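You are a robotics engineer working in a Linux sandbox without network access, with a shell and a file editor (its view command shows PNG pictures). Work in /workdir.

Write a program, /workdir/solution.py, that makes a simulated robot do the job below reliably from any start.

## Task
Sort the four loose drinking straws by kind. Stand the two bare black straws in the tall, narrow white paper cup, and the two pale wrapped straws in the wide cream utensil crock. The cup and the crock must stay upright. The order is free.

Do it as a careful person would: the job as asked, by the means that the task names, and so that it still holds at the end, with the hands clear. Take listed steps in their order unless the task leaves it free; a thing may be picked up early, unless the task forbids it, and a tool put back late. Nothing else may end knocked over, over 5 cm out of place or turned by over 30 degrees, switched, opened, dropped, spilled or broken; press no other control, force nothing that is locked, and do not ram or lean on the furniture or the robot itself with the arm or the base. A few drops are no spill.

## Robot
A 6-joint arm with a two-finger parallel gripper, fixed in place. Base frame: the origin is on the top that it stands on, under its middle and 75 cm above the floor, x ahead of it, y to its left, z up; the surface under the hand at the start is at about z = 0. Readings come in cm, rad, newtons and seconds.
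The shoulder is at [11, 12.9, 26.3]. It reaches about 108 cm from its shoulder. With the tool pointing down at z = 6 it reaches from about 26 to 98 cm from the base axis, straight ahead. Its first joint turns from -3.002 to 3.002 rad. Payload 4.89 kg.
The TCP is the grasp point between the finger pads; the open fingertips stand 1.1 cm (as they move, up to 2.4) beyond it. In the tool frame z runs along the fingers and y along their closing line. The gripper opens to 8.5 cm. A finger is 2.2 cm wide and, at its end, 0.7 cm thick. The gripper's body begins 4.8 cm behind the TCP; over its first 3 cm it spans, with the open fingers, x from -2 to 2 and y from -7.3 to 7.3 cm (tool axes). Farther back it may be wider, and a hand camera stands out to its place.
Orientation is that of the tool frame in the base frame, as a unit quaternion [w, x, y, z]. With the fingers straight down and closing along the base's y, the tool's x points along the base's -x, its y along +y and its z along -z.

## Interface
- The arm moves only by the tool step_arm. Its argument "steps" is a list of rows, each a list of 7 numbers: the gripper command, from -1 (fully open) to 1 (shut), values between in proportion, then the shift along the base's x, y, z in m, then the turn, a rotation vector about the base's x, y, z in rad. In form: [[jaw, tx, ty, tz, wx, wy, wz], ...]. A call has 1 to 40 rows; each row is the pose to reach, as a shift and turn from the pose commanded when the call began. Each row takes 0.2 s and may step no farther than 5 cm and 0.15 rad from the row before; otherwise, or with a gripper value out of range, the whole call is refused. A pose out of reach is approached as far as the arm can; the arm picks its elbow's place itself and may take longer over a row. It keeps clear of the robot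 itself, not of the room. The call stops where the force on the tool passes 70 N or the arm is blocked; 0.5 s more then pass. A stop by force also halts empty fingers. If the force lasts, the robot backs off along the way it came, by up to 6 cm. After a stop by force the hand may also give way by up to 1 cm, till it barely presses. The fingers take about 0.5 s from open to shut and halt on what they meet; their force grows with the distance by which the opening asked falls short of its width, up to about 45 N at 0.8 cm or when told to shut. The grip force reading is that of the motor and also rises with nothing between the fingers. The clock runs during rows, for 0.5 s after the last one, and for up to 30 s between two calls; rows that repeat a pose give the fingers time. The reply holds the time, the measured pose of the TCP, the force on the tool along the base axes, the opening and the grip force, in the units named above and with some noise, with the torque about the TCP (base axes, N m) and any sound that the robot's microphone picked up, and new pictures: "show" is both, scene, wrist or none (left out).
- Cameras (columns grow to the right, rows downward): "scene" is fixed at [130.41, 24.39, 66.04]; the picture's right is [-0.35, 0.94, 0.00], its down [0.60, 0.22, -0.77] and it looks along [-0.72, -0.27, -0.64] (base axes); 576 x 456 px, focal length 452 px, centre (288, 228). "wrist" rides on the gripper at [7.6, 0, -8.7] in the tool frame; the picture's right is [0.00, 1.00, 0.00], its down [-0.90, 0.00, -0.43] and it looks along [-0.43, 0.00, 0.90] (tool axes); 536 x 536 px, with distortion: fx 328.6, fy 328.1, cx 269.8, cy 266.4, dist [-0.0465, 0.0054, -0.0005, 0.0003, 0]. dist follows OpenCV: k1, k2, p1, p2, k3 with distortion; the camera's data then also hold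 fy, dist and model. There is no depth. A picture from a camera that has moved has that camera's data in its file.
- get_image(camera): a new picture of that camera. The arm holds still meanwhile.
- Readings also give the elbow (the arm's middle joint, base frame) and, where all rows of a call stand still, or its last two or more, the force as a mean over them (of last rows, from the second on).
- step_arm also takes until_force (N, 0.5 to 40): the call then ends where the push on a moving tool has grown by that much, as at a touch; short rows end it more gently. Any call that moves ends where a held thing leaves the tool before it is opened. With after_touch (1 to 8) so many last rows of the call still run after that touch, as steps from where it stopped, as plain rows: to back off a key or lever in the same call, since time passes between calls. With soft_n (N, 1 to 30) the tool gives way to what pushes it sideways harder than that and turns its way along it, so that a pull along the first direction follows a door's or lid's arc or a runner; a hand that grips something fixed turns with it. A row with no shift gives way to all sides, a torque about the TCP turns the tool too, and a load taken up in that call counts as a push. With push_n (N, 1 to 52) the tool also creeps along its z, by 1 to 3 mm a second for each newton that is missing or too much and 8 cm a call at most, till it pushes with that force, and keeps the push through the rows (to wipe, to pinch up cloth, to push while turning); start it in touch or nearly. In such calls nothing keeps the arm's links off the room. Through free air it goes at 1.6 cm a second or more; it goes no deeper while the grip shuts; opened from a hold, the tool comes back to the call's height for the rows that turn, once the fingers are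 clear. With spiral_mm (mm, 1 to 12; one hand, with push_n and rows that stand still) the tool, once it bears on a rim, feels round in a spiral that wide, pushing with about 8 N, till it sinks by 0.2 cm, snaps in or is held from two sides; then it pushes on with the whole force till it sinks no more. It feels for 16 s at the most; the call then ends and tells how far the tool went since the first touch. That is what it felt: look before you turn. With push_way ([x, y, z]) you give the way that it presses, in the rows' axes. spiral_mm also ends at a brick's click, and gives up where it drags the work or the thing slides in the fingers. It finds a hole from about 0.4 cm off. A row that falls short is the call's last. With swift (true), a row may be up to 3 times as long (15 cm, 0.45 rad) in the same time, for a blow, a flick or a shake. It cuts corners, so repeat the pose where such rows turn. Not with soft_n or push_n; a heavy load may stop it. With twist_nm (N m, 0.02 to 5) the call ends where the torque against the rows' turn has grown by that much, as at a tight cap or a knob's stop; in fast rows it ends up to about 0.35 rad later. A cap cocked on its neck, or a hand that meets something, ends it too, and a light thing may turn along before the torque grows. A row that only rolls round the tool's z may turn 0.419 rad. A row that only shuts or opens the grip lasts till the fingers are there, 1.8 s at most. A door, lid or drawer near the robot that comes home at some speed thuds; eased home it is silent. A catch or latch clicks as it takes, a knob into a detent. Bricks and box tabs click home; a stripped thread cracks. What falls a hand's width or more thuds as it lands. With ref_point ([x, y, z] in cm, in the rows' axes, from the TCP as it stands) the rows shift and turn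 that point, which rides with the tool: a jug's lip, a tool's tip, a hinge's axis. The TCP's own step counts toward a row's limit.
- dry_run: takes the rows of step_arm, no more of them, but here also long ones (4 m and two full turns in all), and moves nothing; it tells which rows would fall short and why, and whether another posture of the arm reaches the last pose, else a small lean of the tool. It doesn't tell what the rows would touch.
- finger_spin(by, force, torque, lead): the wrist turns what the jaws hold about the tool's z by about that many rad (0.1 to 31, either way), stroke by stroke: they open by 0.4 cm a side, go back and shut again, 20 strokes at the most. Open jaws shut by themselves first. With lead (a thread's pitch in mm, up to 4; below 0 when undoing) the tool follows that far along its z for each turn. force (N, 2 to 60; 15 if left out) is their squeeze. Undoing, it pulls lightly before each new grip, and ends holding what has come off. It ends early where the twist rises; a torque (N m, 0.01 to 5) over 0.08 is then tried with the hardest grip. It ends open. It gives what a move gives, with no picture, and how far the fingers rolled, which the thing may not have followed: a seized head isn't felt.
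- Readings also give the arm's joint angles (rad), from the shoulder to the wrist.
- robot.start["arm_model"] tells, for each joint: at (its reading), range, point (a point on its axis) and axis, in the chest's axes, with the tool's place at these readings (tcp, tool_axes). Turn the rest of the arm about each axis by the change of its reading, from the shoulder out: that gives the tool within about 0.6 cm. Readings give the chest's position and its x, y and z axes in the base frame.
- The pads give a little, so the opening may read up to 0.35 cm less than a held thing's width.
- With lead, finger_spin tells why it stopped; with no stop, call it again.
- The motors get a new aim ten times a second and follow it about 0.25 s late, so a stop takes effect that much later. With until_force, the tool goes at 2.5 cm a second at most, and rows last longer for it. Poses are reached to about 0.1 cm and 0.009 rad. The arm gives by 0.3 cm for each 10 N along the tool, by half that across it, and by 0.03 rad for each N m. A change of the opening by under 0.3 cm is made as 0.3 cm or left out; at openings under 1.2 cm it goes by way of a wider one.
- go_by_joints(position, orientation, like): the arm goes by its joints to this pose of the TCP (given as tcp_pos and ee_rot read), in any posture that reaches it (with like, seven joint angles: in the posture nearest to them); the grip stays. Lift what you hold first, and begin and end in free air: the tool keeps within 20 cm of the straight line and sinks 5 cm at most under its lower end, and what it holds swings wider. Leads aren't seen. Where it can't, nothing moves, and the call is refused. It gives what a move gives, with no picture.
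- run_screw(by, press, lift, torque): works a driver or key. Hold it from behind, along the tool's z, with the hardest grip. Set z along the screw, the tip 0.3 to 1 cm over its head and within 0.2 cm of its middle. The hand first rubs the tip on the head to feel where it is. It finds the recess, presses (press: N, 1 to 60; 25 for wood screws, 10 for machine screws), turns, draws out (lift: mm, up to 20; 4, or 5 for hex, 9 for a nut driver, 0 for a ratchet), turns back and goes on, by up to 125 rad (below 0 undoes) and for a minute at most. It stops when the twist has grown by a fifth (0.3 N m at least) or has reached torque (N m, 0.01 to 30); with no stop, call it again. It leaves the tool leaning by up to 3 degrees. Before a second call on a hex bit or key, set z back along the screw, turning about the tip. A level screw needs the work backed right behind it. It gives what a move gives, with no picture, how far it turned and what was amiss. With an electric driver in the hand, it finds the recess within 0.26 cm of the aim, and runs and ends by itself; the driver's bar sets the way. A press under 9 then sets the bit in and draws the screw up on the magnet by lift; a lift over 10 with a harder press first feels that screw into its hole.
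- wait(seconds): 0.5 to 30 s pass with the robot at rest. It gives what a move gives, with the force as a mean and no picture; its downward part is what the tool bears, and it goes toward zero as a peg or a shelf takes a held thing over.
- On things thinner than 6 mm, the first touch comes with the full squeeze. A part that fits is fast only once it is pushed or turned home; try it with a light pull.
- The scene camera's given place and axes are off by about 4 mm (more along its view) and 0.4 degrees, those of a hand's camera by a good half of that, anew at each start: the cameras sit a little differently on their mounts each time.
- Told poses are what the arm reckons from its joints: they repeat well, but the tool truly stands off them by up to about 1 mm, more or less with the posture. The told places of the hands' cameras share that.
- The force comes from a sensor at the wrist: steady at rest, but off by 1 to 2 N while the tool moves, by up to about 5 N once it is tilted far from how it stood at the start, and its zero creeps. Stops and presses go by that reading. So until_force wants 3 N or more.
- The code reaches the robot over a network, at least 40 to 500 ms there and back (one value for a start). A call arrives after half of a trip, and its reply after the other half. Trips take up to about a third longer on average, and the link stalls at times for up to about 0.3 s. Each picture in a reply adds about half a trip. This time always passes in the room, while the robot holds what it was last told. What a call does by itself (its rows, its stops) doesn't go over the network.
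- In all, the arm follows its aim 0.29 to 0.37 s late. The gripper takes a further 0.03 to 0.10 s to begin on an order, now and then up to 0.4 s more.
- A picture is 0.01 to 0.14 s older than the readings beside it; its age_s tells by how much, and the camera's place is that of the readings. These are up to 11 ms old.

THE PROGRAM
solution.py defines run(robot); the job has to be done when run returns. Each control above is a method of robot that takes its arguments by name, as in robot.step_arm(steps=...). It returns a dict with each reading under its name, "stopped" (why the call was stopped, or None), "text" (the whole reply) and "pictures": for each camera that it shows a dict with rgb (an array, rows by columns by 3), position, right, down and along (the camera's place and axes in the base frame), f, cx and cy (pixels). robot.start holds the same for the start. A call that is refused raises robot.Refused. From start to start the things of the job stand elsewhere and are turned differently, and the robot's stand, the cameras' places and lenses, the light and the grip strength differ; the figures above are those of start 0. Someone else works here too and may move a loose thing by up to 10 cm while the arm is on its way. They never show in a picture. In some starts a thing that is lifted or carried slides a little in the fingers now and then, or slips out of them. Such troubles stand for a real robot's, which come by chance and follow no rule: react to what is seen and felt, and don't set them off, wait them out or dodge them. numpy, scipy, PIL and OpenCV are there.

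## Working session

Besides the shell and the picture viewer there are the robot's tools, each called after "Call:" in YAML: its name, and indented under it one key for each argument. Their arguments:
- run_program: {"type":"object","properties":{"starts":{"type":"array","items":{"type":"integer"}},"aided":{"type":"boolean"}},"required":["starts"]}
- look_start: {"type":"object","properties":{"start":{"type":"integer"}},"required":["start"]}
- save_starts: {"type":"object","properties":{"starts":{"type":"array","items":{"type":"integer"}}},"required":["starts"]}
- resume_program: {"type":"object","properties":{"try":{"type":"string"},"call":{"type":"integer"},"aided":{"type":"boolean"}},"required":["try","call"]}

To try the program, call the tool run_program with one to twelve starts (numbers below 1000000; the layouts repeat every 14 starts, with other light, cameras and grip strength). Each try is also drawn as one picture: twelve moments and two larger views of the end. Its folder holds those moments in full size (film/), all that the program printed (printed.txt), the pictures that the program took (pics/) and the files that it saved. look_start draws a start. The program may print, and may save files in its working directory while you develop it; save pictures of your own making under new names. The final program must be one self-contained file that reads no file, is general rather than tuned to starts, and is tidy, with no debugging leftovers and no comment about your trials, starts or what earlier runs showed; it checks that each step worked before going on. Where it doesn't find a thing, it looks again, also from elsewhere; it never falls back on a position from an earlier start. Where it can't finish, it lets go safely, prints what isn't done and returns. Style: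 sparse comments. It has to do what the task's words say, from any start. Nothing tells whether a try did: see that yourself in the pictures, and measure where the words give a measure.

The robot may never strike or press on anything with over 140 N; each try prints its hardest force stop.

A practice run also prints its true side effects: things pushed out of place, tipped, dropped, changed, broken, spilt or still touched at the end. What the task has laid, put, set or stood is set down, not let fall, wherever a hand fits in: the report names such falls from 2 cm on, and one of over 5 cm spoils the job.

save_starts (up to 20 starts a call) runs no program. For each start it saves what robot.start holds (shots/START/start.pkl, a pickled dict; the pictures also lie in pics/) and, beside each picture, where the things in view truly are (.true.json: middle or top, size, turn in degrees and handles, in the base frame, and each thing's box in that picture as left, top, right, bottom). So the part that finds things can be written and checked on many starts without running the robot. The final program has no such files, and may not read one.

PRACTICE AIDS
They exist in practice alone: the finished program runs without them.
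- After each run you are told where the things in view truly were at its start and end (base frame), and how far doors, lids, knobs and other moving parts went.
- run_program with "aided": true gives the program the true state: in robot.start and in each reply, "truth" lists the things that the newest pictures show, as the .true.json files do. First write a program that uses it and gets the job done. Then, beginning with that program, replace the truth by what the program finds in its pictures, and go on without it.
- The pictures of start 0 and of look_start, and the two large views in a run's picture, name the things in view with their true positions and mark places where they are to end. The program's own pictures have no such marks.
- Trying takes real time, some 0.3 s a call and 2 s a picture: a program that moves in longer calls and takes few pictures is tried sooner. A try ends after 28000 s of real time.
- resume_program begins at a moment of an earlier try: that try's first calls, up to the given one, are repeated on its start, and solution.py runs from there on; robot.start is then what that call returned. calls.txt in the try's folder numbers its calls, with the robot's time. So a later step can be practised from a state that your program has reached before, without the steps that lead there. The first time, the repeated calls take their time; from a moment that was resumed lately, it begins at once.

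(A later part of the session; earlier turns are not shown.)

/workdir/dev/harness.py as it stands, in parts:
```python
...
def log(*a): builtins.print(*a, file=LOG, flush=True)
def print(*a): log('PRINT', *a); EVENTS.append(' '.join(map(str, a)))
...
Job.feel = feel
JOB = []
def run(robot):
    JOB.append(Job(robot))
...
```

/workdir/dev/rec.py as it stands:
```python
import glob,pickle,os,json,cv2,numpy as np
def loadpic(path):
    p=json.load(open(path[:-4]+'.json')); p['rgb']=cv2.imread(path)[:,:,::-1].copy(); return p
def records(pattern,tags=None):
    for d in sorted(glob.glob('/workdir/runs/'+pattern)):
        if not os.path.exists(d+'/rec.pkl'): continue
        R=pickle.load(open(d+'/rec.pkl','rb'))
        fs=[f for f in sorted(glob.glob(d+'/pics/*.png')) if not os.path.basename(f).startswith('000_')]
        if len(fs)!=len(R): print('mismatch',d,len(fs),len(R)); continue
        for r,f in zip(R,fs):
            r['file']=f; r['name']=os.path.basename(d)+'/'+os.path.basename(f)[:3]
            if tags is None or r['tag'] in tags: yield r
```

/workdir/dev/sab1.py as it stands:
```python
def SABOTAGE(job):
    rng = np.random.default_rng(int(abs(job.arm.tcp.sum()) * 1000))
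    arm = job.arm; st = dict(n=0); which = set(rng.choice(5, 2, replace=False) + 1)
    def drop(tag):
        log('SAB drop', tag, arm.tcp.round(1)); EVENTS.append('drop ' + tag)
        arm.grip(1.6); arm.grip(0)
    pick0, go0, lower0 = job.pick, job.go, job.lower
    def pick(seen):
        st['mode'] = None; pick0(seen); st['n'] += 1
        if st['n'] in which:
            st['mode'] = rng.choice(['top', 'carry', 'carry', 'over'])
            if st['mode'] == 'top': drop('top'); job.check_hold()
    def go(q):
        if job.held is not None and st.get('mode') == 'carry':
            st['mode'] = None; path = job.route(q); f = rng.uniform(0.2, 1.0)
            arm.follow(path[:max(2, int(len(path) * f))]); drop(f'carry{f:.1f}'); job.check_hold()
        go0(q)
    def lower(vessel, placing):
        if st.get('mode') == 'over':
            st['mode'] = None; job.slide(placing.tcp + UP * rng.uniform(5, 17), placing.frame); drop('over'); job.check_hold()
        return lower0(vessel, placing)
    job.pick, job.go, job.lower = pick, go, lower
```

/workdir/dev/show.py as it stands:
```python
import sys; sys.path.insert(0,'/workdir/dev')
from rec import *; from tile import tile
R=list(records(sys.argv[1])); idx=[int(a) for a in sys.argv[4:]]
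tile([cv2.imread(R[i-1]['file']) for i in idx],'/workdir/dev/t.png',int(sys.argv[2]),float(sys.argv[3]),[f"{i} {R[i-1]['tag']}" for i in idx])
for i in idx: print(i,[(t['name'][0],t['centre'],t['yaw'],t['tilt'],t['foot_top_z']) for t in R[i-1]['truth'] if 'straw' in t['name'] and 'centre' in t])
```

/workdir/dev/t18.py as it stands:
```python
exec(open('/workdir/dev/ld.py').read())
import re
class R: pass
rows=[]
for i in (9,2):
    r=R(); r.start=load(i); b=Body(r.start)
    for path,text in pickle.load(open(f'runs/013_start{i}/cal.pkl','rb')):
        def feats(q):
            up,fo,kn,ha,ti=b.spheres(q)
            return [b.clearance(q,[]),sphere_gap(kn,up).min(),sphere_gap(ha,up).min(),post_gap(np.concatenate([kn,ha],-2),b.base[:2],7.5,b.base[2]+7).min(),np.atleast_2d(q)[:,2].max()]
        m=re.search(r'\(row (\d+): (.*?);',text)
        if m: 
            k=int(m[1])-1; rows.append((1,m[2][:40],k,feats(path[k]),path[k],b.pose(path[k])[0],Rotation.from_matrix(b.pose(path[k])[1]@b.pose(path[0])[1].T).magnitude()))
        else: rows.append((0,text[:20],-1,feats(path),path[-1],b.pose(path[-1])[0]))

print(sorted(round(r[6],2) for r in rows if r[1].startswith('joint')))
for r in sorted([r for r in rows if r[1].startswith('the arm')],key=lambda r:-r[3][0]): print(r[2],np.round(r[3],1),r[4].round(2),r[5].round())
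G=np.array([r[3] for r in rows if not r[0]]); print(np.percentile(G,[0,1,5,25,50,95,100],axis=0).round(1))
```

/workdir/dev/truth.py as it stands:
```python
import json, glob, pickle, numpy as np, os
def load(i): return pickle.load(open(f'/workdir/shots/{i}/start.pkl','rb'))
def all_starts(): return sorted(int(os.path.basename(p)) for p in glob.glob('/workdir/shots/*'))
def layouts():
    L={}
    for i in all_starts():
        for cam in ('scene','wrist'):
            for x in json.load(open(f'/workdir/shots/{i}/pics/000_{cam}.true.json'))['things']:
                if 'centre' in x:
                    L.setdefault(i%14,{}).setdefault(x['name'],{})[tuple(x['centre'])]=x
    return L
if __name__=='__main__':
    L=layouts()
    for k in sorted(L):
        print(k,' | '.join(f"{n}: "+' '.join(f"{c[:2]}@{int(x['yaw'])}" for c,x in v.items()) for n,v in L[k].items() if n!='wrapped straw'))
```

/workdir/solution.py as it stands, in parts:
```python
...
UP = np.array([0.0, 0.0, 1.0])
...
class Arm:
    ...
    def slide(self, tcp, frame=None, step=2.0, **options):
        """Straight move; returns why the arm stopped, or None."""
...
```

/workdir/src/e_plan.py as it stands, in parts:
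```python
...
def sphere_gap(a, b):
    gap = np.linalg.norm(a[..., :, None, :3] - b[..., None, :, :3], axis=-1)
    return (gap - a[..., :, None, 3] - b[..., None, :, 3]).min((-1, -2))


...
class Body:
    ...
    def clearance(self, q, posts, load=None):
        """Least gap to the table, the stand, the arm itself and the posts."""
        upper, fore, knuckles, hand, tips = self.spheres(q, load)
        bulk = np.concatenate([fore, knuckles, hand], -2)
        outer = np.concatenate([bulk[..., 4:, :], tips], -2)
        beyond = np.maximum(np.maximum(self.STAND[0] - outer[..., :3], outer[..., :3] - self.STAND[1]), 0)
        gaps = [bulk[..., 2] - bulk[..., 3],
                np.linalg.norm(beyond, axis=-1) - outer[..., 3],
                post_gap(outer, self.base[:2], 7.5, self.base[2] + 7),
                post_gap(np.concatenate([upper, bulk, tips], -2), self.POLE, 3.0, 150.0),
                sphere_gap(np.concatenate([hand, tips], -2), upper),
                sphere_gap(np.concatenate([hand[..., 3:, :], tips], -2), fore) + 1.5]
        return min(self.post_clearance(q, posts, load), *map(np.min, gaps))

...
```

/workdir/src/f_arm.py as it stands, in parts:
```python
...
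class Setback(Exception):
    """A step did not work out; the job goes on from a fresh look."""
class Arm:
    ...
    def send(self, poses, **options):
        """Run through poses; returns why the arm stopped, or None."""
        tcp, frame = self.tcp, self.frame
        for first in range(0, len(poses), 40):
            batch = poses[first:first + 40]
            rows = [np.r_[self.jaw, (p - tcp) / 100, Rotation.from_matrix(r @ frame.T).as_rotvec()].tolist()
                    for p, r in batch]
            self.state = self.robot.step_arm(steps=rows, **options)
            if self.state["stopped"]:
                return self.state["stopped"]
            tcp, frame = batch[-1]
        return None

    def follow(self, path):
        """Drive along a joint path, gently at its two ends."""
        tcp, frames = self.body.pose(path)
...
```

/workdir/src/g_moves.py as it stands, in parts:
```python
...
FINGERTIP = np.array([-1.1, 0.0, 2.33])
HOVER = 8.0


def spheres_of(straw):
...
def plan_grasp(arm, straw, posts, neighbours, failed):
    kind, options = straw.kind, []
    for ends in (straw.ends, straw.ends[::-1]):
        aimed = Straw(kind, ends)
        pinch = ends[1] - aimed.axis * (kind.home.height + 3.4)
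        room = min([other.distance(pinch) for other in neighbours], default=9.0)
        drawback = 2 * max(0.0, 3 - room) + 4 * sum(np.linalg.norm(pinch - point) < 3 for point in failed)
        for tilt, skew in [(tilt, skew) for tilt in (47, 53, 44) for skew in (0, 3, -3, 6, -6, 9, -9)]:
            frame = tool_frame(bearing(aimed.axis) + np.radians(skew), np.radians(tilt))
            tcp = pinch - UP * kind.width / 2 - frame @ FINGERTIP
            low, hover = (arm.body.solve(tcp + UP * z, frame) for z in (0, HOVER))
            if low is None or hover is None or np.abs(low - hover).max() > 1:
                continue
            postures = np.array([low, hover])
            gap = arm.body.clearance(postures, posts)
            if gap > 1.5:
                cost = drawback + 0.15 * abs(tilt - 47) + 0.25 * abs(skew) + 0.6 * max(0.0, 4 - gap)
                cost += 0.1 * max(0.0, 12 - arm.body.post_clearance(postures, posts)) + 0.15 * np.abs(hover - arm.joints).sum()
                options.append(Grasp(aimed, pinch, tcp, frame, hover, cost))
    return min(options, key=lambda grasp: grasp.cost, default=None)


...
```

```bash
cd /workdir; python - <<'E'
import re
p='src/f_arm.py'; s=open(p).read()
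s=s.replace('''        for first in range(0, len(poses), 40):
            batch = poses[first:first + 40]
''','''        for first in range(0, len(poses), 25):
            batch = poses[first:first + 25]
''')
s=s.replace('''            tcp, frame = batch[-1]
        return None
''','''            tcp, frame = batch[-1]
            if np.linalg.norm(self.tcp - tcp) > 1.5:
                raise Setback("the arm fell short of its aim")
        return None
''')
open(p,'w').write(s)
p='src/e_plan.py'; s=open(p).read()
s=s.replace("self.POLE, 3.0, 150.0),","self.POLE, 4.0, 150.0),")
s=s.replace("                sphere_gap(np.concatenate([hand, tips], -2), upper),\n","                sphere_gap(np.concatenate([hand, tips], -2), upper) - 2.0,\n                sphere_gap(knuckles, upper) - 0.5,\n")
open(p,'w').write(s)
E
cat dev/ld.py; python dev/t18.py 2>&1 | tail -40; python dev/t15.py
```

```text
import sys,time,glob; sys.path.insert(0,'/workdir/dev')
from truth import *; from rec import *; from tile import tile
for _f in sorted(glob.glob('/workdir/src/*.py')): exec(compile(open(_f).read(),_f,'exec'))
def true_straws(r): return [t for t in r['truth'] if 'straw' in t['name'] and 'centre' in t]
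np.set_printoptions(linewidth=200,suppress=True)
def view_of(r):
    v=View(loadpic(r['file']))
    if r['cam']=='wrist': v.mask_hand(r['tcp'],r['frame'],r['opening'])
    return v
def kind_of(t): return BARE if t['name'][0]=='d' else WRAPPED
def draw(v,straws,S=1,col=(0,0,255)):
    im=np.ascontiguousarray((v.rgb*(0.6+0.4*v.clear[...,None])).astype(np.uint8)[:,:,::-1])
    for s in straws:
        for p in v.project(s.ends): cv2.circle(im,tuple(int(x) for x in p),5,(0,0,255) if s.kind is BARE else (255,0,0),1)
        for p in v.project(s.points(12)): cv2.circle(im,tuple(int(x) for x in p),1,(0,255,0),-1)
    return im
33 [ 0.2 11.6 15.3 10.6  2.5] [-1.51  0.89  2.52  3.67  2.45 -1.9 ] [  3. -37.   3.]
29 [0.2 0.7 9.8 1.9 2.8] [ 0.44  0.28  2.81  3.38  2.12 -2.08] [32. 13. 11.]
33 [ 0.2  0.7 10.9  0.9  2.8] [-0.43 -0.65  2.8   2.71  2.31  0.81] [ 28. -13.  29.]
33 [ 0.2  6.1 12.5  5.9  2.7] [-1.37  0.8   2.67  3.58  2.37 -1.72] [  8. -30.   3.]
29 [-0.5 21.2 28.  25.7  2.1] [-1.86 -0.3   2.11  1.69  0.7  -1.73] [ 27. -41.  41.]
23 [-0.6 16.1 17.5 15.6  2.3] [ 0.52 -0.68  2.33  1.93  2.03  0.65] [29. 16. 38.]
19 [-0.7 17.2 15.8 14.4  2.3] [ 0.52 -0.65  2.29  1.71  1.96  0.63] [26. 16. 36.]
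19 [-0.7 10.9 12.  10.1  2.5] [ 0.68 -0.36  2.51  1.91  1.97 -0.89] [21. 17. 21.]
21 [-0.9 18.  20.2 16.5  2.3] [ 0.63 -0.38  2.25  1.77  2.05  1.15] [28. 19. 32.]
26 [-1.  19.3 24.4 18.8  2.2] [ 0.65 -0.38  2.2   1.76  2.3   1.43] [32. 17. 37.]
26 [-1.1 23.6 34.7 32.2  2. ] [-1.91  0.44  1.97  2.03  0.92  0.86] [ 17. -53.  14.]
26 [-1.1 24.  35.5 33.1  1.9] [-1.91  0.45  1.95  2.07  0.96  0.91] [ 16. -55.  14.]
15 [-1.1 14.9 16.  13.4  2.4] [ 0.55 -0.57  2.37  2.    1.99  0.23] [29. 18. 33.]
27 [-1.2 20.2 11.1 12.4  2.2] [ 0.54 -0.53  2.2   1.2   1.3  -2.47] [ 9. 25. 34.]
28 [-1.2 25.1 31.9 36.   1.9] [-1.93  0.46  1.85  1.86  1.39  0.33] [  6. -50.  12.]
25 [-1.3 25.  29.4 35.1  1.9] [-1.93  0.46  1.87  1.63  1.15  0.35] [ 14. -46.  14.]
13 [-1.5 10.7 18.8 11.4  2.5] [ 0.56 -0.57  2.51  2.32  1.83 -1.73] [29. 23. 30.]
18 [-1.5  7.9 14.   7.3  2.6] [ 0.67 -0.39  2.6   2.16  2.17 -1.2 ] [25. 15. 22.]
23 [-1.6 16.1 24.2 18.   2.3] [ 0.58 -0.45  2.33  2.42  2.11  0.43] [37. 22. 40.]
13 [-1.6 21.1 22.4 20.6  2.1] [ 0.62 -0.42  2.11  1.74  2.02  0.41] [31. 21. 39.]
19 [-1.6 18.  22.3 20.5  2.2] [ 0.57 -0.47  2.25  2.11  1.78  0.17] [32. 27. 37.]
15 [-1.9  8.6 18.   8.5  2.6] [ 0.58 -0.49  2.57  2.44  1.79 -1.76] [28. 24. 26.]
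19 [-2.1 18.4 24.7 21.6  2.2] [ 0.61 -0.45  2.23  2.23  1.87  0.18] [34. 27. 40.]
20 [-2.2 14.9 14.4 12.4  2.4] [ 0.59 -0.55  2.38  1.81  2.09  0.9 ] [26. 15. 31.]
26 [-2.2 24.3 35.1 34.2  1.9] [-1.97  0.5   1.92  1.97  0.88  0.8 ] [ 14. -55.  13.]
29 [-2.2 24.7 26.2 30.   1.9] [-1.97  0.54  1.9   1.52  1.28  0.22] [ 11. -40.  11.]
17 [-2.2  9.3 14.2  9.   2.6] [ 0.65 -0.42  2.56  2.09  2.13 -1.24] [25. 15. 23.]
29 [-2.2 26.6 36.  40.5  1.7] [-1.98  0.25  1.67  1.47  0.7  -2.13] [ 16. -58.  36.]
16 [-2.3  9.1 10.4  8.8  2.6] [ 0.59 -0.62  2.57  1.95  1.98 -1.31] [22. 15. 24.]
11 [-2.4 24.3 23.  24.   1.9] [ 0.63 -0.45  1.93  1.42  1.6  -0.16] [22. 27. 43.]
29 [-2.4 25.1 34.2 36.3  1.8] [-1.98  0.49  1.85  1.94  1.3   0.56] [  5. -52.  11.]
13 [-2.5 11.4 19.2 12.   2.5] [ 0.61 -0.49  2.48  2.26  2.01 -1.58] [30. 20. 29.]
23 [-2.9 17.3 19.6 15.8  2.3] [ 0.63 -0.48  2.28  1.79  2.19  1.16] [29. 16. 35.]
[[-1.   1.8  2.9  1.2  1.6]
 [ 0.3  2.4  4.9  3.5  1.6]
 [ 1.7  5.1  8.5  6.4  1.8]
 [ 3.7 11.9 16.5 12.6  2. ]
 [ 4.4 17.6 21.9 19.5  2.3]
 [ 6.3 25.9 30.5 33.2  2.7]
 [11.2 26.6 31.2 36.4  2.8]]
0 1.0/0.5 0.2/1.0 0.3/1.3 1.2/1.9 1.5/1.9 1.7/1.8 1.3/1.3 0.8/0.5 0.2/1.0 | 0.2/0.8 1.9/2.0 0.8/0.8 0.2/0.8 0.2/0.8 0.2/0.8 0.2/0.8 0.2/0.8 0.8/0.8 | 0.1
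1 0.2/0.8 0.2/0.8 0.2/0.8 0.2/0.8 0.2/0.8 0.2/0.8 0.2/0.8 0.2/0.8 0.2/0.8 | 0.2/0.8 0.2/0.8 0.2/0.8 0.2/0.8 0.2/0.8 0.2/0.8 0.2/0.8 0.2/0.8 0.2/0.8 | 0.16
2 0.2/0.8 0.2/0.8 0.2/0.8 0.2/1.0 0.5/0.8 0.2/1.1 0.2/0.8 0.2/0.8 0.2/0.8 | 0.2/0.9 0.2/0.8 0.2/0.8 0.2/0.8 0.2/0.9 0.5/0.6 0.8/0.5 0.5/0.6 0.2/0.9 | 0.21
3 0.2/1.6 0.2/0.8 0.2/1.6 0.2/1.6 0.8/1.3 1.2/1.9 0.8/1.3 0.2/1.6 0.2/0.8 | 0.2/0.8 0.3/0.8 0.2/0.8 0.2/0.8 0.2/0.8 0.2/0.8 0.2/0.8 0.2/0.8 0.2/0.8 | 0.11
4 0.2/0.8 0.2/0.8 0.2/0.8 0.2/0.8 0.2/0.8 0.2/0.8 0.2/0.8 0.2/0.8 0.2/0.8 | 0.2/0.8 0.2/0.8 0.2/0.8 0.3/0.8 0.3/1.0 0.9/1.4 0.2/0.9 0.2/0.8 0.2/0.8 | 0.2
5 0.2/0.8 0.2/0.8 0.2/0.8 0.2/0.8 0.2/0.8 0.2/0.8 0.2/0.8 0.2/0.8 0.2/0.8 | 0.2/0.8 0.2/0.8 0.2/0.8 0.2/0.8 0.2/0.8 0.2/0.8 0.2/0.8 0.2/0.8 0.2/0.8 | 0.14
6 0.2/1.6 0.2/0.8 0.2/0.8 0.2/1.6 0.2/1.6 0.5/1.0 0.2/1.6 0.2/0.8 0.2/0.8 | 0.2/0.8 0.2/0.8 0.2/0.8 0.2/0.8 0.2/0.8 0.2/0.8 0.2/0.8 0.2/0.8 0.2/0.8 | 0.14
7 0.2/0.8 0.2/0.8 0.2/0.8 0.2/0.8 0.2/0.8 0.2/0.8 0.2/0.8 0.2/0.8 0.2/0.8 | 0.2/0.8 0.2/0.8 0.2/0.8 0.2/0.8 0.2/0.8 0.2/0.8 0.2/0.8 0.2/0.8 0.2/0.8 | 0.16
8 0.2/0.8 0.2/0.8 0.2/0.8 0.2/0.8 0.2/0.8 0.2/0.8 0.2/0.8 0.2/0.8 0.2/0.8 | 0.2/0.8 0.2/0.8 0.2/0.8 0.2/0.8 0.2/0.8 0.2/0.8 0.2/0.8 0.2/0.8 0.2/0.8 | 0.14
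9 0.2/0.8 0.2/0.8 0.2/0.8 0.2/0.8 0.2/1.0 0.2/0.8 0.2/0.8 0.2/0.8 0.2/0.8 | 0.2/0.9 0.2/0.8 0.2/0.8 0.2/0.8 0.2/0.9 0.5/0.6 0.8/0.5 0.5/0.6 0.2/0.9 | 0.2
10 0.2/0.8 0.2/0.8 0.2/0.8 0.2/0.8 0.2/0.8 0.2/0.8 0.2/0.8 0.2/0.8 0.2/0.8 | 0.2/0.9 0.2/0.8 0.2/0.8 0.2/0.9 1.0/1.3 0.8/1.3 0.5/0.8 0.2/0.8 0.2/0.8 | 0.2
11 0.8/0.8 0.2/1.0 0.2/1.0 1.0/0.5 1.3/1.5 1.2/2.2 0.8/1.3 0.5/0.8 0.2/1.0 | 1.9/2.0 3.2/3.2 3.2/3.2 2.0/2.0 0.3/0.8 0.2/0.8 0.2/0.8 1.1/1.1 3.1/3.2 | 0.06
12 0.2/0.8 0.2/0.8 0.2/0.8 0.2/0.8 0.2/0.8 0.2/0.8 0.2/0.8 0.2/0.8 0.2/0.8 | 0.2/0.8 0.2/0.8 0.2/0.8 0.3/0.8 0.3/0.8 0.2/0.9 0.2/0.9 0.2/0.8 0.2/0.8 | 0.18
13 0.2/0.8 0.2/0.8 0.2/0.8 0.2/0.8 0.2/0.8 0.2/0.8 0.2/0.8 0.2/0.8 0.2/0.8 | 0.3/0.9 0.3/0.8 0.3/0.9 0.5/0.6 0.7/1.2 1.2/1.3 1.2/1.3 0.3/1.0 0.3/0.8 | 0.15
```

```bash
cd /workdir; python dev/t18.py 2>&1 | head -14
```

```text
[3.02, 3.03, 3.03, 3.04, 3.04, 3.04, 3.04, 3.05, 3.05, 3.05, 3.06, 3.06, 3.06, 3.06, 3.07, 3.07, 3.07, 3.07, 3.07, 3.08, 3.08, 3.08, 3.08, 3.09, 3.09, 3.09, 3.09, 3.09, 3.1, 3.1, 3.1, 3.1, 3.1, 3.11, 3.11, 3.11, 3.11, 3.11, 3.12, 3.12, 3.12, 3.12, 3.13, 3.13, 3.13, 3.13, 3.13, 3.13, 3.14, 3.14]
28 [ 6.2  7.8 10.5  8.1  2.6] [ 1.19  0.65  2.63  3.86  2.32 -2.28] [23. 34. 12.]
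31 [ 2.2 16.7  4.2  9.1  2.3] [-0.34 -0.63  2.35  1.1   1.2  -2.66] [22. 18. 31.]
33 [ 1.8 17.7  4.2  8.7  2.3] [-2.46 -0.9   2.32  1.    1.21 -2.47] [ 16. -20.  34.]
33 [ 1.3  1.8 10.   2.7  2.8] [-1.    0.61  2.78  3.47  2.09 -1.72] [ 21. -21.   3.]
29 [ 1.1  1.6 10.8  2.9  2.8] [ 0.43  0.33  2.78  3.36  2.21 -1.97] [33. 11. 11.]
29 [ 1.  15.8  4.4  7.4  2.4] [-1.12 -0.64  2.38  1.23  1.36 -2.78] [27. -1. 28.]
32 [ 0.8 13.2  2.8 11.   2.5] [-1.62 -0.66  2.47  1.26  1.09 -2.5 ] [ 30. -11.  27.]
28 [ 0.8  1.3 10.7  2.5  2.8] [-0.8   0.26  2.79  3.32  0.94  1.93] [46. -2. 12.]
30 [0.7 1.2 9.4 1.8 2.8] [-1.22  0.05  2.79  2.28  0.97  0.73] [35. -2.  9.]
33 [ 0.6 11.  15.  10.1  2.5] [-1.13  0.88  2.54  3.66  0.7   1.88] [ 50. -18.   3.]
33 [0.5 6.6 5.7 3.4 2.7] [-0.78  1.01  2.69  4.2   2.17 -2.35] [ 30. -24.   3.]
29 [ 0.3  0.8 11.   2.2  2.8] [0.35 0.31 2.8  3.24 0.83 1.75] [21. 37. 11.]
17 [ 0.2 20.7 25.2 23.1  2.1] [ 0.75 -0.32  2.13  1.92  2.14  0.62] [33. 26. 38.]
```

View /workdir/start0/pics/000_scene.png

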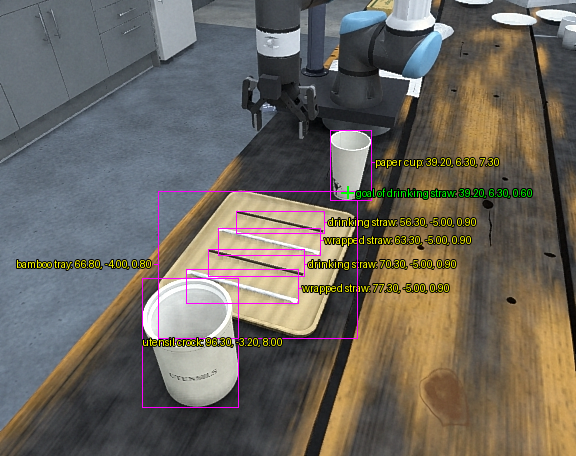

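View /workdir/start0/pics/000_wrist.png

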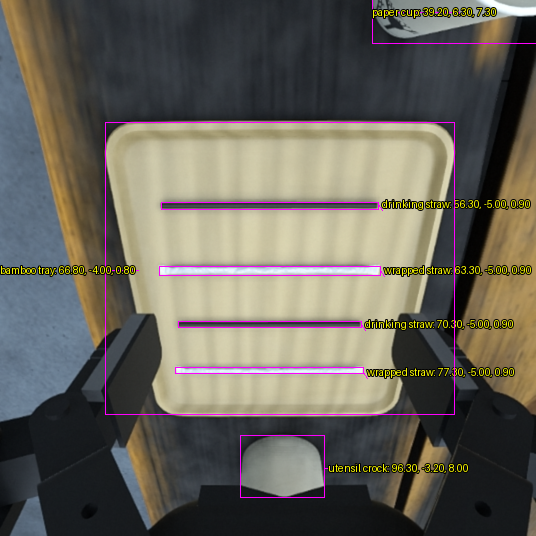

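```bash
cd /workdir; python - <<'E'
p='src/g_moves.py'; s=open(p).read()
s=s.replace('''HOVER = 8.0
''','''HOVER = 8.0
TILT_COSTS = {47: 0.0, 44: 0.45, 53: 0.9, 36: 6.0, 28: 9.0}
''')
s=s.replace("for tilt in (47, 53, 44) for skew","for tilt in TILT_COSTS for skew")
s=s.replace("cost = drawback + 0.15 * abs(tilt - 47) + 0.25","cost = drawback + TILT_COSTS[tilt] + 0.25")
open(p,'w').write(s)
p='dev/harness.py'; s=open(p).read()
s=s.replace("JOB = []\n",'''_send = Arm.send
def send(self, poses, **o):
    r = _send(self, poses, **o)
    if not r:
        e = np.linalg.norm(self.tcp - poses[-1][0])
        if e > 0.3: log('     residual', round(e, 2))
    elif 'until_force' not in o: log('     stopped', r, self.state['text'][:300])
    return r
Arm.send = send
JOB = []
''')
open(p,'w').write(s)
p='dev/sab1.py'; s=open(p).read()
s=s.replace("st['mode'] = None; job.slide(placing.tcp + UP * rng.uniform(5, 17), placing.frame)","st['mode'] = None; job.slide(placing.tcp + UP * 17, placing.frame); job.slide(placing.tcp + UP * rng.uniform(5, 17), placing.frame)")
open(p,'w').write(s)
E
cat src/*.py dev/harness.py > solution.py; python -c "import ast;ast.parse(open('solution.py').read())"
```

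```text
(no output)
```

Call:
run_program:
  starts: [100,101,102,103,104,105,106,107,108,109,110,111]

```text
start 100: the program ran to its end; ended at 227 s after 118 calls; force stops 0; side effects: none; picture: runs/014_start100/film.png
truly, at the start (base frame, cm): drinking straw middle [60.9, -14.5, 0.9], turned -180.0 degrees; paper cup top [43.3, -29.1, 0.6], turned 70.0 degrees; drinking straw middle [60.9, -0.5, 0.9], turned -180.0 degrees; wrapped straw middle [60.9, -7.5, 0.9], turned -180.0 degrees; wrapped straw middle [60.9, 6.5, 0.9], turned -180.0 degrees; paper cup middle [43.3, -29.1, 7.3], turned 70.0 degrees
truly, at the end (base frame, cm): drinking straw middle [43.9, -31.9, 10.9], turned 102.0 degrees; paper cup top [43.3, -29.0, 0.6], turned 70.0 degrees; drinking straw middle [46.1, -28.5, 10.9], turned -168.0 degrees; wrapped straw middle [37.9, 49.1, 12.4], turned -48.0 degrees; wrapped straw middle [45.0, 46.8, 12.3], turned -170.0 degrees; paper cup middle [43.3, -29.0, 7.3], turned 70.0 degrees
DONE

start 101: the program ran to its end; ended at 273 s after 126 calls; force stops 0; side effects: none; picture: runs/014_start101/film.png
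truly, at the start (base frame, cm): drinking straw middle [45.2, -25.5, 0.9], turned 135.0 degrees; drinking straw middle [55.1, -15.6, 0.9], turned 135.0 degrees; wrapped straw middle [50.1, -20.6, 0.9], turned 135.0 degrees; wrapped straw middle [60.0, -10.7, 0.9], turned 135.0 degrees; bamboo tray middle [51.9, -17.4, 0.8], turned 45.0 degrees
truly, at the end (base frame, cm): drinking straw middle [19.4, -58.4, 10.9], turned 128.0 degrees; paper cup top [17.9, -55.7, 0.6], turned 75.0 degrees; drinking straw middle [15.6, -57.8, 10.9], turned 34.0 degrees; wrapped straw middle [94.1, 7.8, 12.4], turned -135.0 degrees; wrapped straw middle [94.3, 2.2, 12.4], turned 141.0 degrees; paper cup middle [17.9, -55.7, 7.3], turned 75.0 degrees
DONE

start 102: the program ran to its end; ended at 271 s after 132 calls; force stops 0; side effects: none; picture: runs/014_start102/film.png
truly, at the start (base frame, cm): drinking straw middle [50.0, -34.8, 0.9], turned -180.0 degrees; drinking straw middle [50.0, -20.8, 0.9], turned -180.0 degrees; wrapped straw middle [50.0, -27.8, 0.9], turned -180.0 degrees; wrapped straw middle [50.0, -13.8, 0.9], turned -180.0 degrees; utensil crock middle [51.1, 6.9, 8.0], turned 70.0 degrees; bamboo tray middle [49.0, -24.3, 0.8], turned 90.0 degrees
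truly, at the end (base frame, cm): drinking straw middle [41.7, -74.7, 10.9], turned 151.0 degrees; paper cup top [39.1, -73.2, 0.6], turned -67.0 degrees; drinking straw middle [38.1, -76.1, 10.9], turned 71.0 degrees; paper cup middle [39.1, -73.2, 7.3], turned -67.0 degrees
DONE

start 103: the program ran to its end; ended at 246 s after 124 calls; force stops 0; side effects: none; picture: runs/014_start103/film.png
truly, at the start (base frame, cm): drinking straw middle [75.0, -2.0, 0.9], turned 180.0 degrees; paper cup top [74.2, -35.4, 0.6], turned 2.0 degrees; drinking straw middle [75.0, 12.0, 0.9], turned 180.0 degrees; wrapped straw middle [75.0, 5.0, 0.9], turned 180.0 degrees; wrapped straw middle [75.0, 19.0, 0.9], turned 180.0 degrees; utensil crock middle [71.6, 36.4, 8.0], turned -9.0 degrees; bamboo tray middle [74.0, 8.5, 0.8], turned 90.0 degrees
truly, at the end (base frame, cm): drinking straw middle [75.0, -38.3, 10.9], turned -70.0 degrees; paper cup top [74.2, -35.4, 0.6], turned 2.0 degrees; drinking straw middle [77.0, -35.1, 10.8], turned 28.0 degrees; wrapped straw middle [73.2, 40.5, 12.4], turned 71.0 degrees; wrapped straw middle [75.9, 35.7, 12.4], turned -12.0 degrees; paper cup middle [74.2, -35.4, 7.3], turned 2.0 degrees
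DONE

start 104: the program ran to its end; ended at 217 s after 119 calls; force stops 0; side effects: none; picture: runs/014_start104/film.png
truly, at the start (base frame, cm): drinking straw middle [50.1, -20.6, 0.9], turned 135.0 degrees; paper cup top [23.6, -51.2, 0.6], turned -116.0 degrees; drinking straw middle [60.0, -10.7, 0.9], turned 135.0 degrees; wrapped straw middle [55.0, -15.7, 0.9], turned 135.0 degrees; wrapped straw middle [64.9, -5.8, 0.9], turned 135.0 degrees; bamboo tray middle [56.8, -12.5, 0.8], turned 45.0 degrees; paper cup middle [23.6, -51.2, 7.3], turned -116.0 degrees
truly, at the end (base frame, cm): drinking straw middle [22.4, -53.8, 10.9], turned 64.0 degrees; paper cup top [23.6, -51.0, 0.6], turned -116.0 degrees; drinking straw middle [25.5, -53.3, 10.9], turned 131.0 degrees; wrapped straw middle [90.3, 15.7, 12.4], turned 153.0 degrees; wrapped straw middle [88.9, 21.3, 12.3], turned -120.0 degrees; paper cup middle [23.6, -51.0, 7.3], turned -116.0 degrees
DONE

start 105: the program ran to its end; ended at 267 s after 124 calls; force stops 0; side effects: none; picture: runs/014_start105/film.png
truly, at the start (base frame, cm): drinking straw middle [75.0, -3.2, 0.9], turned 180.0 degrees; drinking straw middle [75.0, 10.8, 0.9], turned 180.0 degrees; wrapped straw middle [75.0, 3.8, 0.9], turned 180.0 degrees; wrapped straw middle [75.0, 17.8, 0.9], turned 180.0 degrees; utensil crock middle [65.3, 42.6, 8.0], turned 77.0 degrees; bamboo tray middle [74.0, 7.3, 0.8], turned 90.0 degrees
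truly, at the end (base frame, cm): drinking straw middle [83.9, -23.0, 10.9], turned -57.0 degrees; paper cup top [82.3, -20.4, 0.6], turned -28.0 degrees; drinking straw middle [85.1, -19.5, 10.8], turned 40.0 degrees; wrapped straw middle [69.6, 42.2, 12.4], turned -2.0 degrees; paper cup middle [82.3, -20.4, 7.3], turned -28.0 degrees
DONE

start 106: the program ran to its end; ended at 331 s after 148 calls; force stops 0; side effects: none; picture: runs/014_start106/film.png
truly, at the start (base frame, cm): drinking straw middle [69.4, 15.5, 0.9], turned -180.0 degrees; paper cup top [61.6, -9.3, 0.6], turned -155.0 degrees; drinking straw middle [69.4, 29.5, 0.9], turned -180.0 degrees; wrapped straw middle [69.4, 22.5, 0.9], turned -180.0 degrees; wrapped straw middle [69.4, 36.5, 0.9], turned -180.0 degrees
truly, at the end (base frame, cm): drinking straw middle [63.5, -11.7, 10.9], turned -68.0 degrees; paper cup top [61.6, -9.3, 0.6], turned -155.0 degrees; drinking straw middle [64.6, -8.7, 10.9], turned 20.0 degrees; wrapped straw middle [63.8, 63.5, 12.5], turned 10.0 degrees; wrapped straw middle [59.6, 67.2, 12.4], turned 91.0 degrees; paper cup middle [61.6, -9.3, 7.3], turned -155.0 degrees
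the black straw isn't seen standing in the paper cup | DONE

start 107: the program ran to its end; ended at 286 s after 130 calls; force stops 0; side effects: none; picture: runs/014_start107/film.png
truly, at the start (base frame, cm): drinking straw middle [50.0, -19.7, 0.9], turned 180.0 degrees; drinking straw middle [50.0, -5.7, 0.9], turned 180.0 degrees; wrapped straw middle [50.0, -12.7, 0.9], turned 180.0 degrees; wrapped straw middle [50.0, 1.3, 0.9], turned 180.0 degrees; paper cup middle [44.6, -36.6, 7.3], turned -147.0 degrees; bamboo tray middle [49.0, -9.2, 0.8], turned 90.0 degrees
truly, at the end (base frame, cm): drinking straw middle [47.6, -36.7, 10.9], turned -178.0 degrees; paper cup top [44.5, -36.6, 0.6], turned -147.0 degrees; drinking straw middle [44.9, -39.6, 10.9], turned 95.0 degrees; wrapped straw middle [45.2, 48.3, 12.4], turned -106.0 degrees; wrapped straw middle [47.9, 45.1, 12.4], turned -169.0 degrees; paper cup middle [44.5, -36.6, 7.3], turned -147.0 degrees
DONE

start 108: the program ran to its end; ended at 497 s after 205 calls; force stops 0; side effects: paper cup tipped; paper cup was pushed out of place; picture: runs/014_start108/film.png
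truly, at the start (base frame, cm): drinking straw middle [50.0, -47.5, 0.9], turned 180.0 degrees; drinking straw middle [50.0, -33.5, 0.9], turned 180.0 degrees; wrapped straw middle [50.0, -40.5, 0.9], turned 180.0 degrees; wrapped straw middle [50.0, -26.5, 0.9], turned 180.0 degrees; bamboo tray middle [49.0, -37.0, 0.8], turned 90.0 degrees
truly, at the end (base frame, cm): drinking straw middle [14.0, -82.9, 0.6], turned -9.0 degrees; paper cup top [29.7, -83.2, 3.0], turned -85.0 degrees; drinking straw middle [50.0, -33.5, 0.9], turned 180.0 degrees; wrapped straw middle [48.9, -8.6, 12.4], turned 130.0 degrees; wrapped straw middle [50.3, -4.6, 12.3], turned -173.0 degrees
no upright paper cup is to be seen | the black straw isn't seen standing in the paper cup | no upright paper cup is to be seen | Not done: 2 black straw(s) not seen standing in the paper cup.

start 109: the program ran to its end; ended at 221 s after 118 calls; force stops 0; side effects: none; picture: runs/014_start109/film.png
truly, at the start (base frame, cm): drinking straw middle [56.0, -5.0, 0.9], turned 90.0 degrees; drinking straw middle [70.0, -5.0, 0.9], turned 90.0 degrees; wrapped straw middle [63.0, -5.0, 0.9], turned 90.0 degrees; wrapped straw middle [77.0, -5.0, 0.9], turned 90.0 degrees
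truly, at the end (base frame, cm): drinking straw middle [36.5, -14.0, 10.9], turned 80.0 degrees; paper cup top [37.0, -11.1, 0.6], turned -67.0 degrees; drinking straw middle [38.5, -8.5, 10.9], turned -121.0 degrees; wrapped straw middle [105.9, 11.9, 12.4], turned -87.0 degrees; wrapped straw middle [106.4, 3.3, 12.4], turned 97.0 degrees; paper cup middle [37.0, -11.1, 7.3], turned -67.0 degrees
DONE

start 110: the program ran to its end; ended at 687 s after 332 calls; force stops 0; side effects: none; picture: runs/014_start110/film.png
truly, at the start (base frame, cm): drinking straw middle [45.0, -45.6, 0.9], turned -180.0 degrees; paper cup top [39.5, -78.6, 0.6], turned -47.0 degrees; drinking straw middle [45.0, -31.6, 0.9], turned -180.0 degrees; wrapped straw middle [45.0, -38.6, 0.9], turned -180.0 degrees; crock top [55.1, 5.9, 1.0], turned -46.0 degrees; wrapped straw middle [45.0, -24.6, 0.9], turned -180.0 degrees; utensil crock middle [55.1, 5.9, 8.0], turned -46.0 degrees
truly, at the end (base frame, cm): drinking straw middle [38.4, -81.4, 11.0], turned 74.0 degrees; paper cup top [39.5, -78.6, 0.6], turned -47.0 degrees; drinking straw middle [45.2, -32.2, 0.9], turned -179.0 degrees; wrapped straw middle [58.1, 9.0, 12.4], turned -127.0 degrees; wrapped straw middle [58.7, 3.2, 12.5], turned 146.0 degrees
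the black straw doesn't go down into the paper cup | the black straw doesn't go down into the paper cup | the black straw doesn't go down into the paper cup | the black straw doesn't go down into the paper cup | Not done: 1 black straw(s) not seen standing in the paper cup.

start 111: the program ran to its end; ended at 266 s after 118 calls; force stops 0; side effects: none; picture: runs/014_start111/film.png
truly, at the start (base frame, cm): drinking straw middle [53.5, -44.5, 0.9], turned -180.0 degrees; paper cup top [38.3, -74.1, 0.6], turned 120.0 degrees; drinking straw middle [53.5, -30.5, 0.9], turned -180.0 degrees; wrapped straw middle [53.5, -37.5, 0.9], turned -180.0 degrees; wrapped straw middle [53.5, -23.5, 0.9], turned -180.0 degrees; paper cup middle [38.3, -74.1, 7.3], turned 120.0 degrees; bamboo tray middle [52.5, -34.0, 0.8], turned 90.0 degrees
truly, at the end (base frame, cm): drinking straw middle [41.0, -75.7, 11.0], turned 161.0 degrees; paper cup top [38.3, -74.1, 0.6], turned 120.0 degrees; drinking straw middle [37.4, -77.1, 11.0], turned 73.0 degrees; wrapped straw middle [48.8, 21.6, 12.5], turned -156.0 degrees; wrapped straw middle [46.4, 23.5, 12.5], turned -112.0 degrees; paper cup middle [38.3, -74.1, 7.3], turned 120.0 degrees
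DONE
```

```bash
cd /workdir; grep -n "" runs/014_start108/log.txt | sed -n 1,200p | cut -c1-220 | grep -v "watch_vessels" | awk 'NR>=1' | sed -n 1,400p | grep -n -E "approach|lower|feel|PRINT|standing|placings|find_vessel" | head -60
```

```text
3:3:t5 look#2 wrist look_down:find_vessel tcp [51.4 -5.7 40.1] open 8.53
5:5:     standing_straws []
8:8:t12 look#4 wrist look_down:find_vessel tcp [ 29.6 -79.6  42.2] open 8.53
10:10:     standing_straws []
23:25:     feel True left [-0.03 -0.05  1.38] [-3.0, 2.4, 0.2]
25:27:     plan_placings n 66 cost 0.2 z [ 0.36 -0.39 -0.85]
26:28:t47 look#11 wrist approach tcp [40.5  0.5 39.9] open 0.65
28:30:     feel False left [ 0.04  0.11 -0.01] [-1.1, -0.6, 1.4]
29:31:t53 look#12 wrist lower tcp [48.  -7.7 32. ] open 0.65
31:33:     feel True left [ 0.   -0.05  1.89] [-1.0, -0.6, 1.7]
32:34:t71 look#13 wrist look_down:find_vessel tcp [51.8 -6.4 40.2] open 8.53
34:36:     standing_straws [([[48.1, -7.8, 1.0], [49.9, -9.9, 24.3]], 1.04)]
45:49:     feel True left [ 0.02 -0.03  1.35] [-2.9, 2.6, 0.1]
47:51:     plan_placings n 49 cost 0.2 z [-0.22 -0.51 -0.84]
48:52:t102 look#19 wrist approach tcp [ 34.  -75.6  37.4] open 0.59
50:54:     feel False left [-0.01  0.   -0.01] [-2.4, 2.0, 0.4]
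51:55:t109 look#20 wrist lower tcp [ 30.2 -84.4  29.4] open 0.59
53:57:     feel True left [ 0.02 -0.11  1.84] [-2.9, 1.2, 1.4]
54:58:t126 look#21 wrist look_down:find_vessel tcp [ 30.  -79.8  42.2] open 8.53
59:63:t129 look#23 wrist look_down:find_vessel tcp [ 23.4 -80.4  42.2] open 8.53
62:66:t132 look#24 wrist look_down:find_vessel tcp [ 26.4 -79.9  42.2] open 8.53
65:69:t134 look#25 wrist look_down:find_vessel tcp [ 22.2 -80.5  42.2] open 8.53
70:74:t142 look#27 wrist look_down:find_vessel tcp [ 66.  -33.4  40.1] open 8.53
73:77:t146 look#28 wrist look_down:find_vessel tcp [ 36.2 -31.3  40.2] open 8.53
76:80:t151 look#29 wrist look_down:find_vessel tcp [ 43.6 -59.7  40.2] open 8.53
79:83:t155 look#30 wrist look_down:find_vessel tcp [ 70.9 -48.1  43.4] open 8.53
82:86:t158 look#31 wrist look_down:find_vessel tcp [ 64.4 -50.2  40.2] open 8.53
85:89:t164 look#32 wrist look_down:find_vessel tcp [47.9  0.  40.2] open 8.53
88:92:t168 look#33 wrist look_down:find_vessel tcp [74.   0.  40.2] open 8.53
91:95:t175 look#34 wrist look_down:find_vessel tcp [ 46.7 -71.9  43.4] open 8.53
94:98:t180 look#35 wrist look_down:find_vessel tcp [ 10.6 -46.1  40.2] open 8.53
97:101:t187 look#36 wrist look_down:find_vessel tcp [ 83.9 -17.   43.5] open 8.53
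100:104:t195 look#37 wrist look_down:find_vessel tcp [ 12.2 -72.9  40.1] open 8.53
103:107:t205 look#38 wrist look_down:find_vessel tcp [36.3 31.3 40.2] open 8.53
106:110:t217 look#39 wrist look_down:find_vessel tcp [ 15.1 -84.2  43.4] open 8.53
109:113:t227 look#40 wrist look_down:find_vessel tcp [65.8 33.5 40.3] open 8.53
112:116:t231 look#41 wrist look_down:find_vessel tcp [84.  16.9 43.4] open 8.53
115:119:t238 look#42 wrist look_down:find_vessel tcp [ 7.2 47.3 40.2] open 8.53
118:122:t243 look#43 wrist look_down:find_vessel tcp [43.6 59.6 40.2] open 8.53
121:125:t247 look#44 wrist look_down:find_vessel tcp [70.9 48.1 43.5] open 8.53
124:128:t253 look#45 wrist look_down:find_vessel tcp [12.  73.  40.2] open 8.53
127:131:t258 look#46 wrist look_down:find_vessel tcp [46.6 71.7 43.5] open 8.53
130:134:t262 look#47 wrist look_down:find_vessel tcp [15.  84.3 43.4] open 8.53
133:137:PRINT no upright paper cup is to be seen
134:138:PRINT the black straw isn't seen standing in the paper cup
146:152:     feel True left [0.04 0.04 1.4 ] [-2.2, 2.9, 0.4]
148:154:     plan_placings n 42 cost 1.0 z [ 0.46 -0.37 -0.81]
149:155:t314 look#54 wrist approach tcp [38.7  1.9 39.9] open 0.65
151:157:     feel False left [-0.03  0.03 -0.02] [-0.7, 0.3, 2.4]
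152:158:t321 look#55 wrist lower tcp [49.1 -3.1 31.8] open 0.65
154:160:     feel True left [0.09 0.01 1.9 ] [-0.1, -0.1, 2.9]
155:161:t338 look#56 wrist look_down:find_vessel tcp [52.  -6.5 40.2] open 8.53
157:163:     standing_straws [([[48.1, -7.8, 1.0], [49.9, -9.9, 24.3]], 1.04), ([[47.5, -5.4, 1.0], [52.6, -4.5, 23.9]], 1.04)]
162:168:t355 look#59 wrist look_down:find_vessel tcp [52.  -6.4 40.2] open 8.53
164:170:     standing_straws [([[46.9, -5.4, 1.0], [52.9, -4.5, 23.7]], 1.04), ([[48.1, -7.8, 1.0], [49.9, -9.9, 24.3]], 1.04)]
167:173:t362 look#61 wrist look_down:find_vessel tcp [ 23.4 -80.4  42.2] open 8.53
170:176:t365 look#62 wrist look_down:find_vessel tcp [ 26.3 -80.   42.2] open 8.53
173:179:t368 look#63 wrist look_down:find_vessel tcp [ 22.2 -80.4  42.2] open 8.53
178:184:t376 look#65 wrist look_down:find_vessel tcp [ 65.9 -33.6  40.2] open 8.53
181:187:t380 look#66 wrist look_down:find_vessel tcp [ 36.2 -31.2  40.2] open 8.53
```

View /workdir/runs/014_start108/film.png

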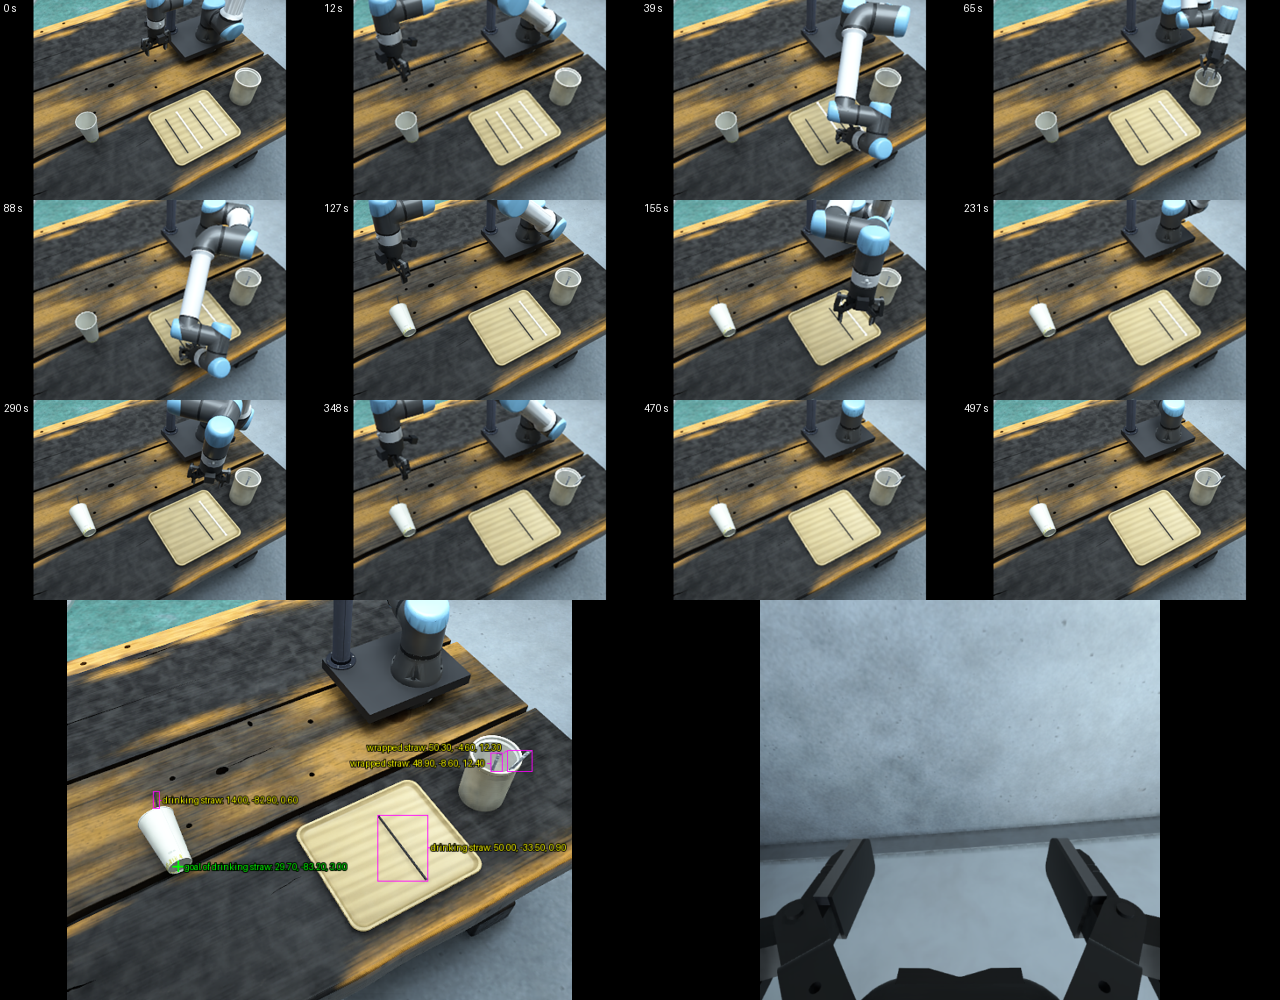

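```bash
cd /workdir; sed -n 50,62p runs/014_start108/log.txt | cut -c1-200; grep -n "" runs/014_start108/calls.txt | sed -n 48,66p | cut -c1-260; python dev/show.py 014_start108 3 1 19 20 21
```

```text
t92 look#18 wrist pick tcp [ 58.4 -47.7   3.1] open 0.59
     plan_placings n 49 cost 0.2 z [-0.22 -0.51 -0.84]
t102 look#19 wrist approach tcp [ 34.  -75.6  37.4] open 0.59
     vessel_near paper cup [ 30.9 -82.9] -> [ 30.9 -82.7] 0.62
     feel False left [-0.01  0.   -0.01] [-2.4, 2.0, 0.4]
t109 look#20 wrist lower tcp [ 30.2 -84.4  29.4] open 0.59
     vessel_near paper cup [ 30.9 -82.7] -> [ 30.9 -82.9] 0.42
     feel True left [ 0.02 -0.11  1.84] [-2.9, 1.2, 1.4]
t126 look#21 wrist look_down:find_vessel tcp [ 30.  -79.8  42.2] open 8.53
     vessel_near paper cup [ 30.9 -82.7] -> [ 25.2 -79.2] 0.23
     vessels_anywhere paper cup [ 22. -83.]0.27 [  33. -110.]0.23 [ 25. -79.]0.22 [ 26. -83.]0.22
t126 look#22 scene vessel_spots tcp [ 30.  -79.8  42.2] open 8.53
     vessels_anywhere paper cup [ 24. -83.]0.57 [ 27. -83.]0.44 [ 23. -83.]0.41 [47. -3.]0.22
48:48 102.5 s step_arm
49:49 102.8 s get_image
50:50 105.2 s step_arm
51:51 108.8 s step_arm
52:52 109.1 s get_image
53:53 115.3 s step_arm
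54:54 116.7 s step_arm
55:55 118.1 s step_arm
56:56 120.0 s step_arm
57:57 122.4 s step_arm
58:58 125.8 s step_arm
59:59 126.2 s get_image
60:60 126.8 s get_image
61:61 129.2 s step_arm
62:62 129.6 s get_image
63:63 131.7 s step_arm
64:64 132.0 s get_image
65:65 134.5 s step_arm
66:66 134.8 s get_image
19 []
20 []
21 []
```

View /workdir/dev/t.png

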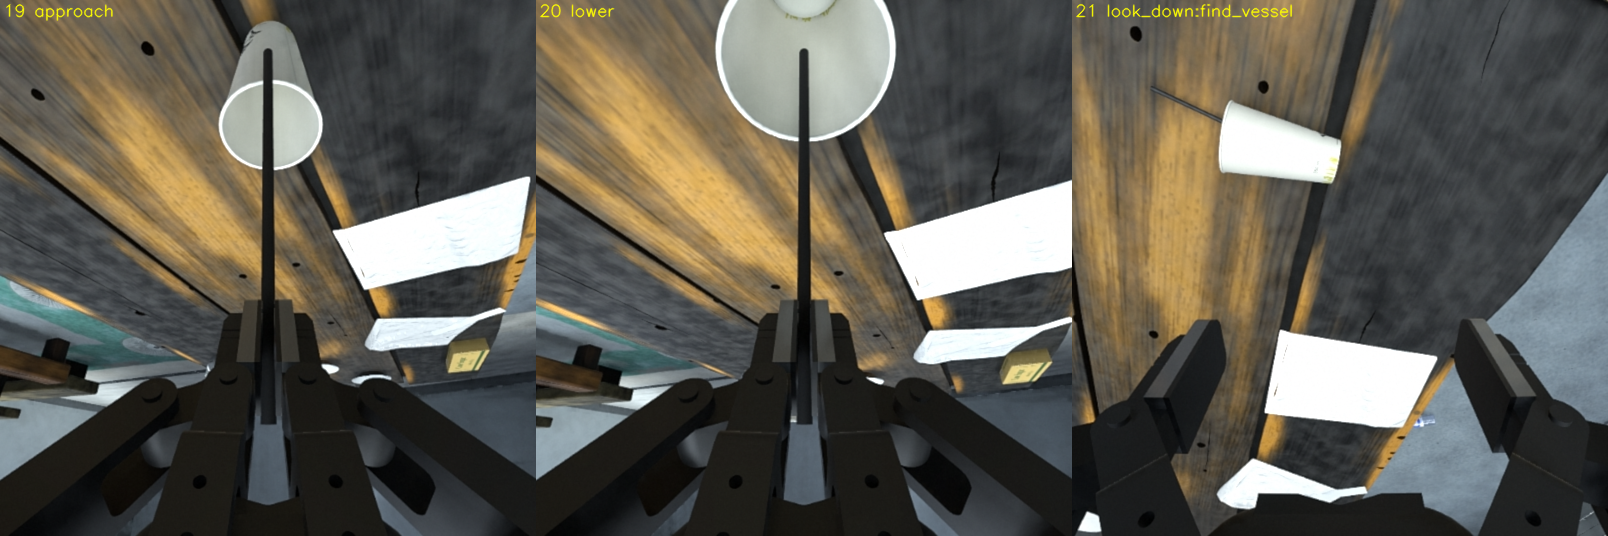

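```bash
cd /workdir; cat > dev/peek.py <<'E'
def run(robot):
    s = robot.start
    print(s['tcp_pos'], s['opening'], s['ft_force'], s.get('text', '')[:0])
    for cam in ('scene', 'wrist'):
        r = robot.get_image(camera=cam)
        for t in r.get('truth', []):
            if 'centre' in t and (t['name'] == 'paper cup' or t['name'].startswith('drink')) and t['centre'][1] < -60:
                print(cam, {k: t[k] for k in ('name', 'centre', 'yaw', 'tilt', 'foot_top_z') if k in t})
E
cp dev/peek.py solution.py
```

```text
(no output)
```

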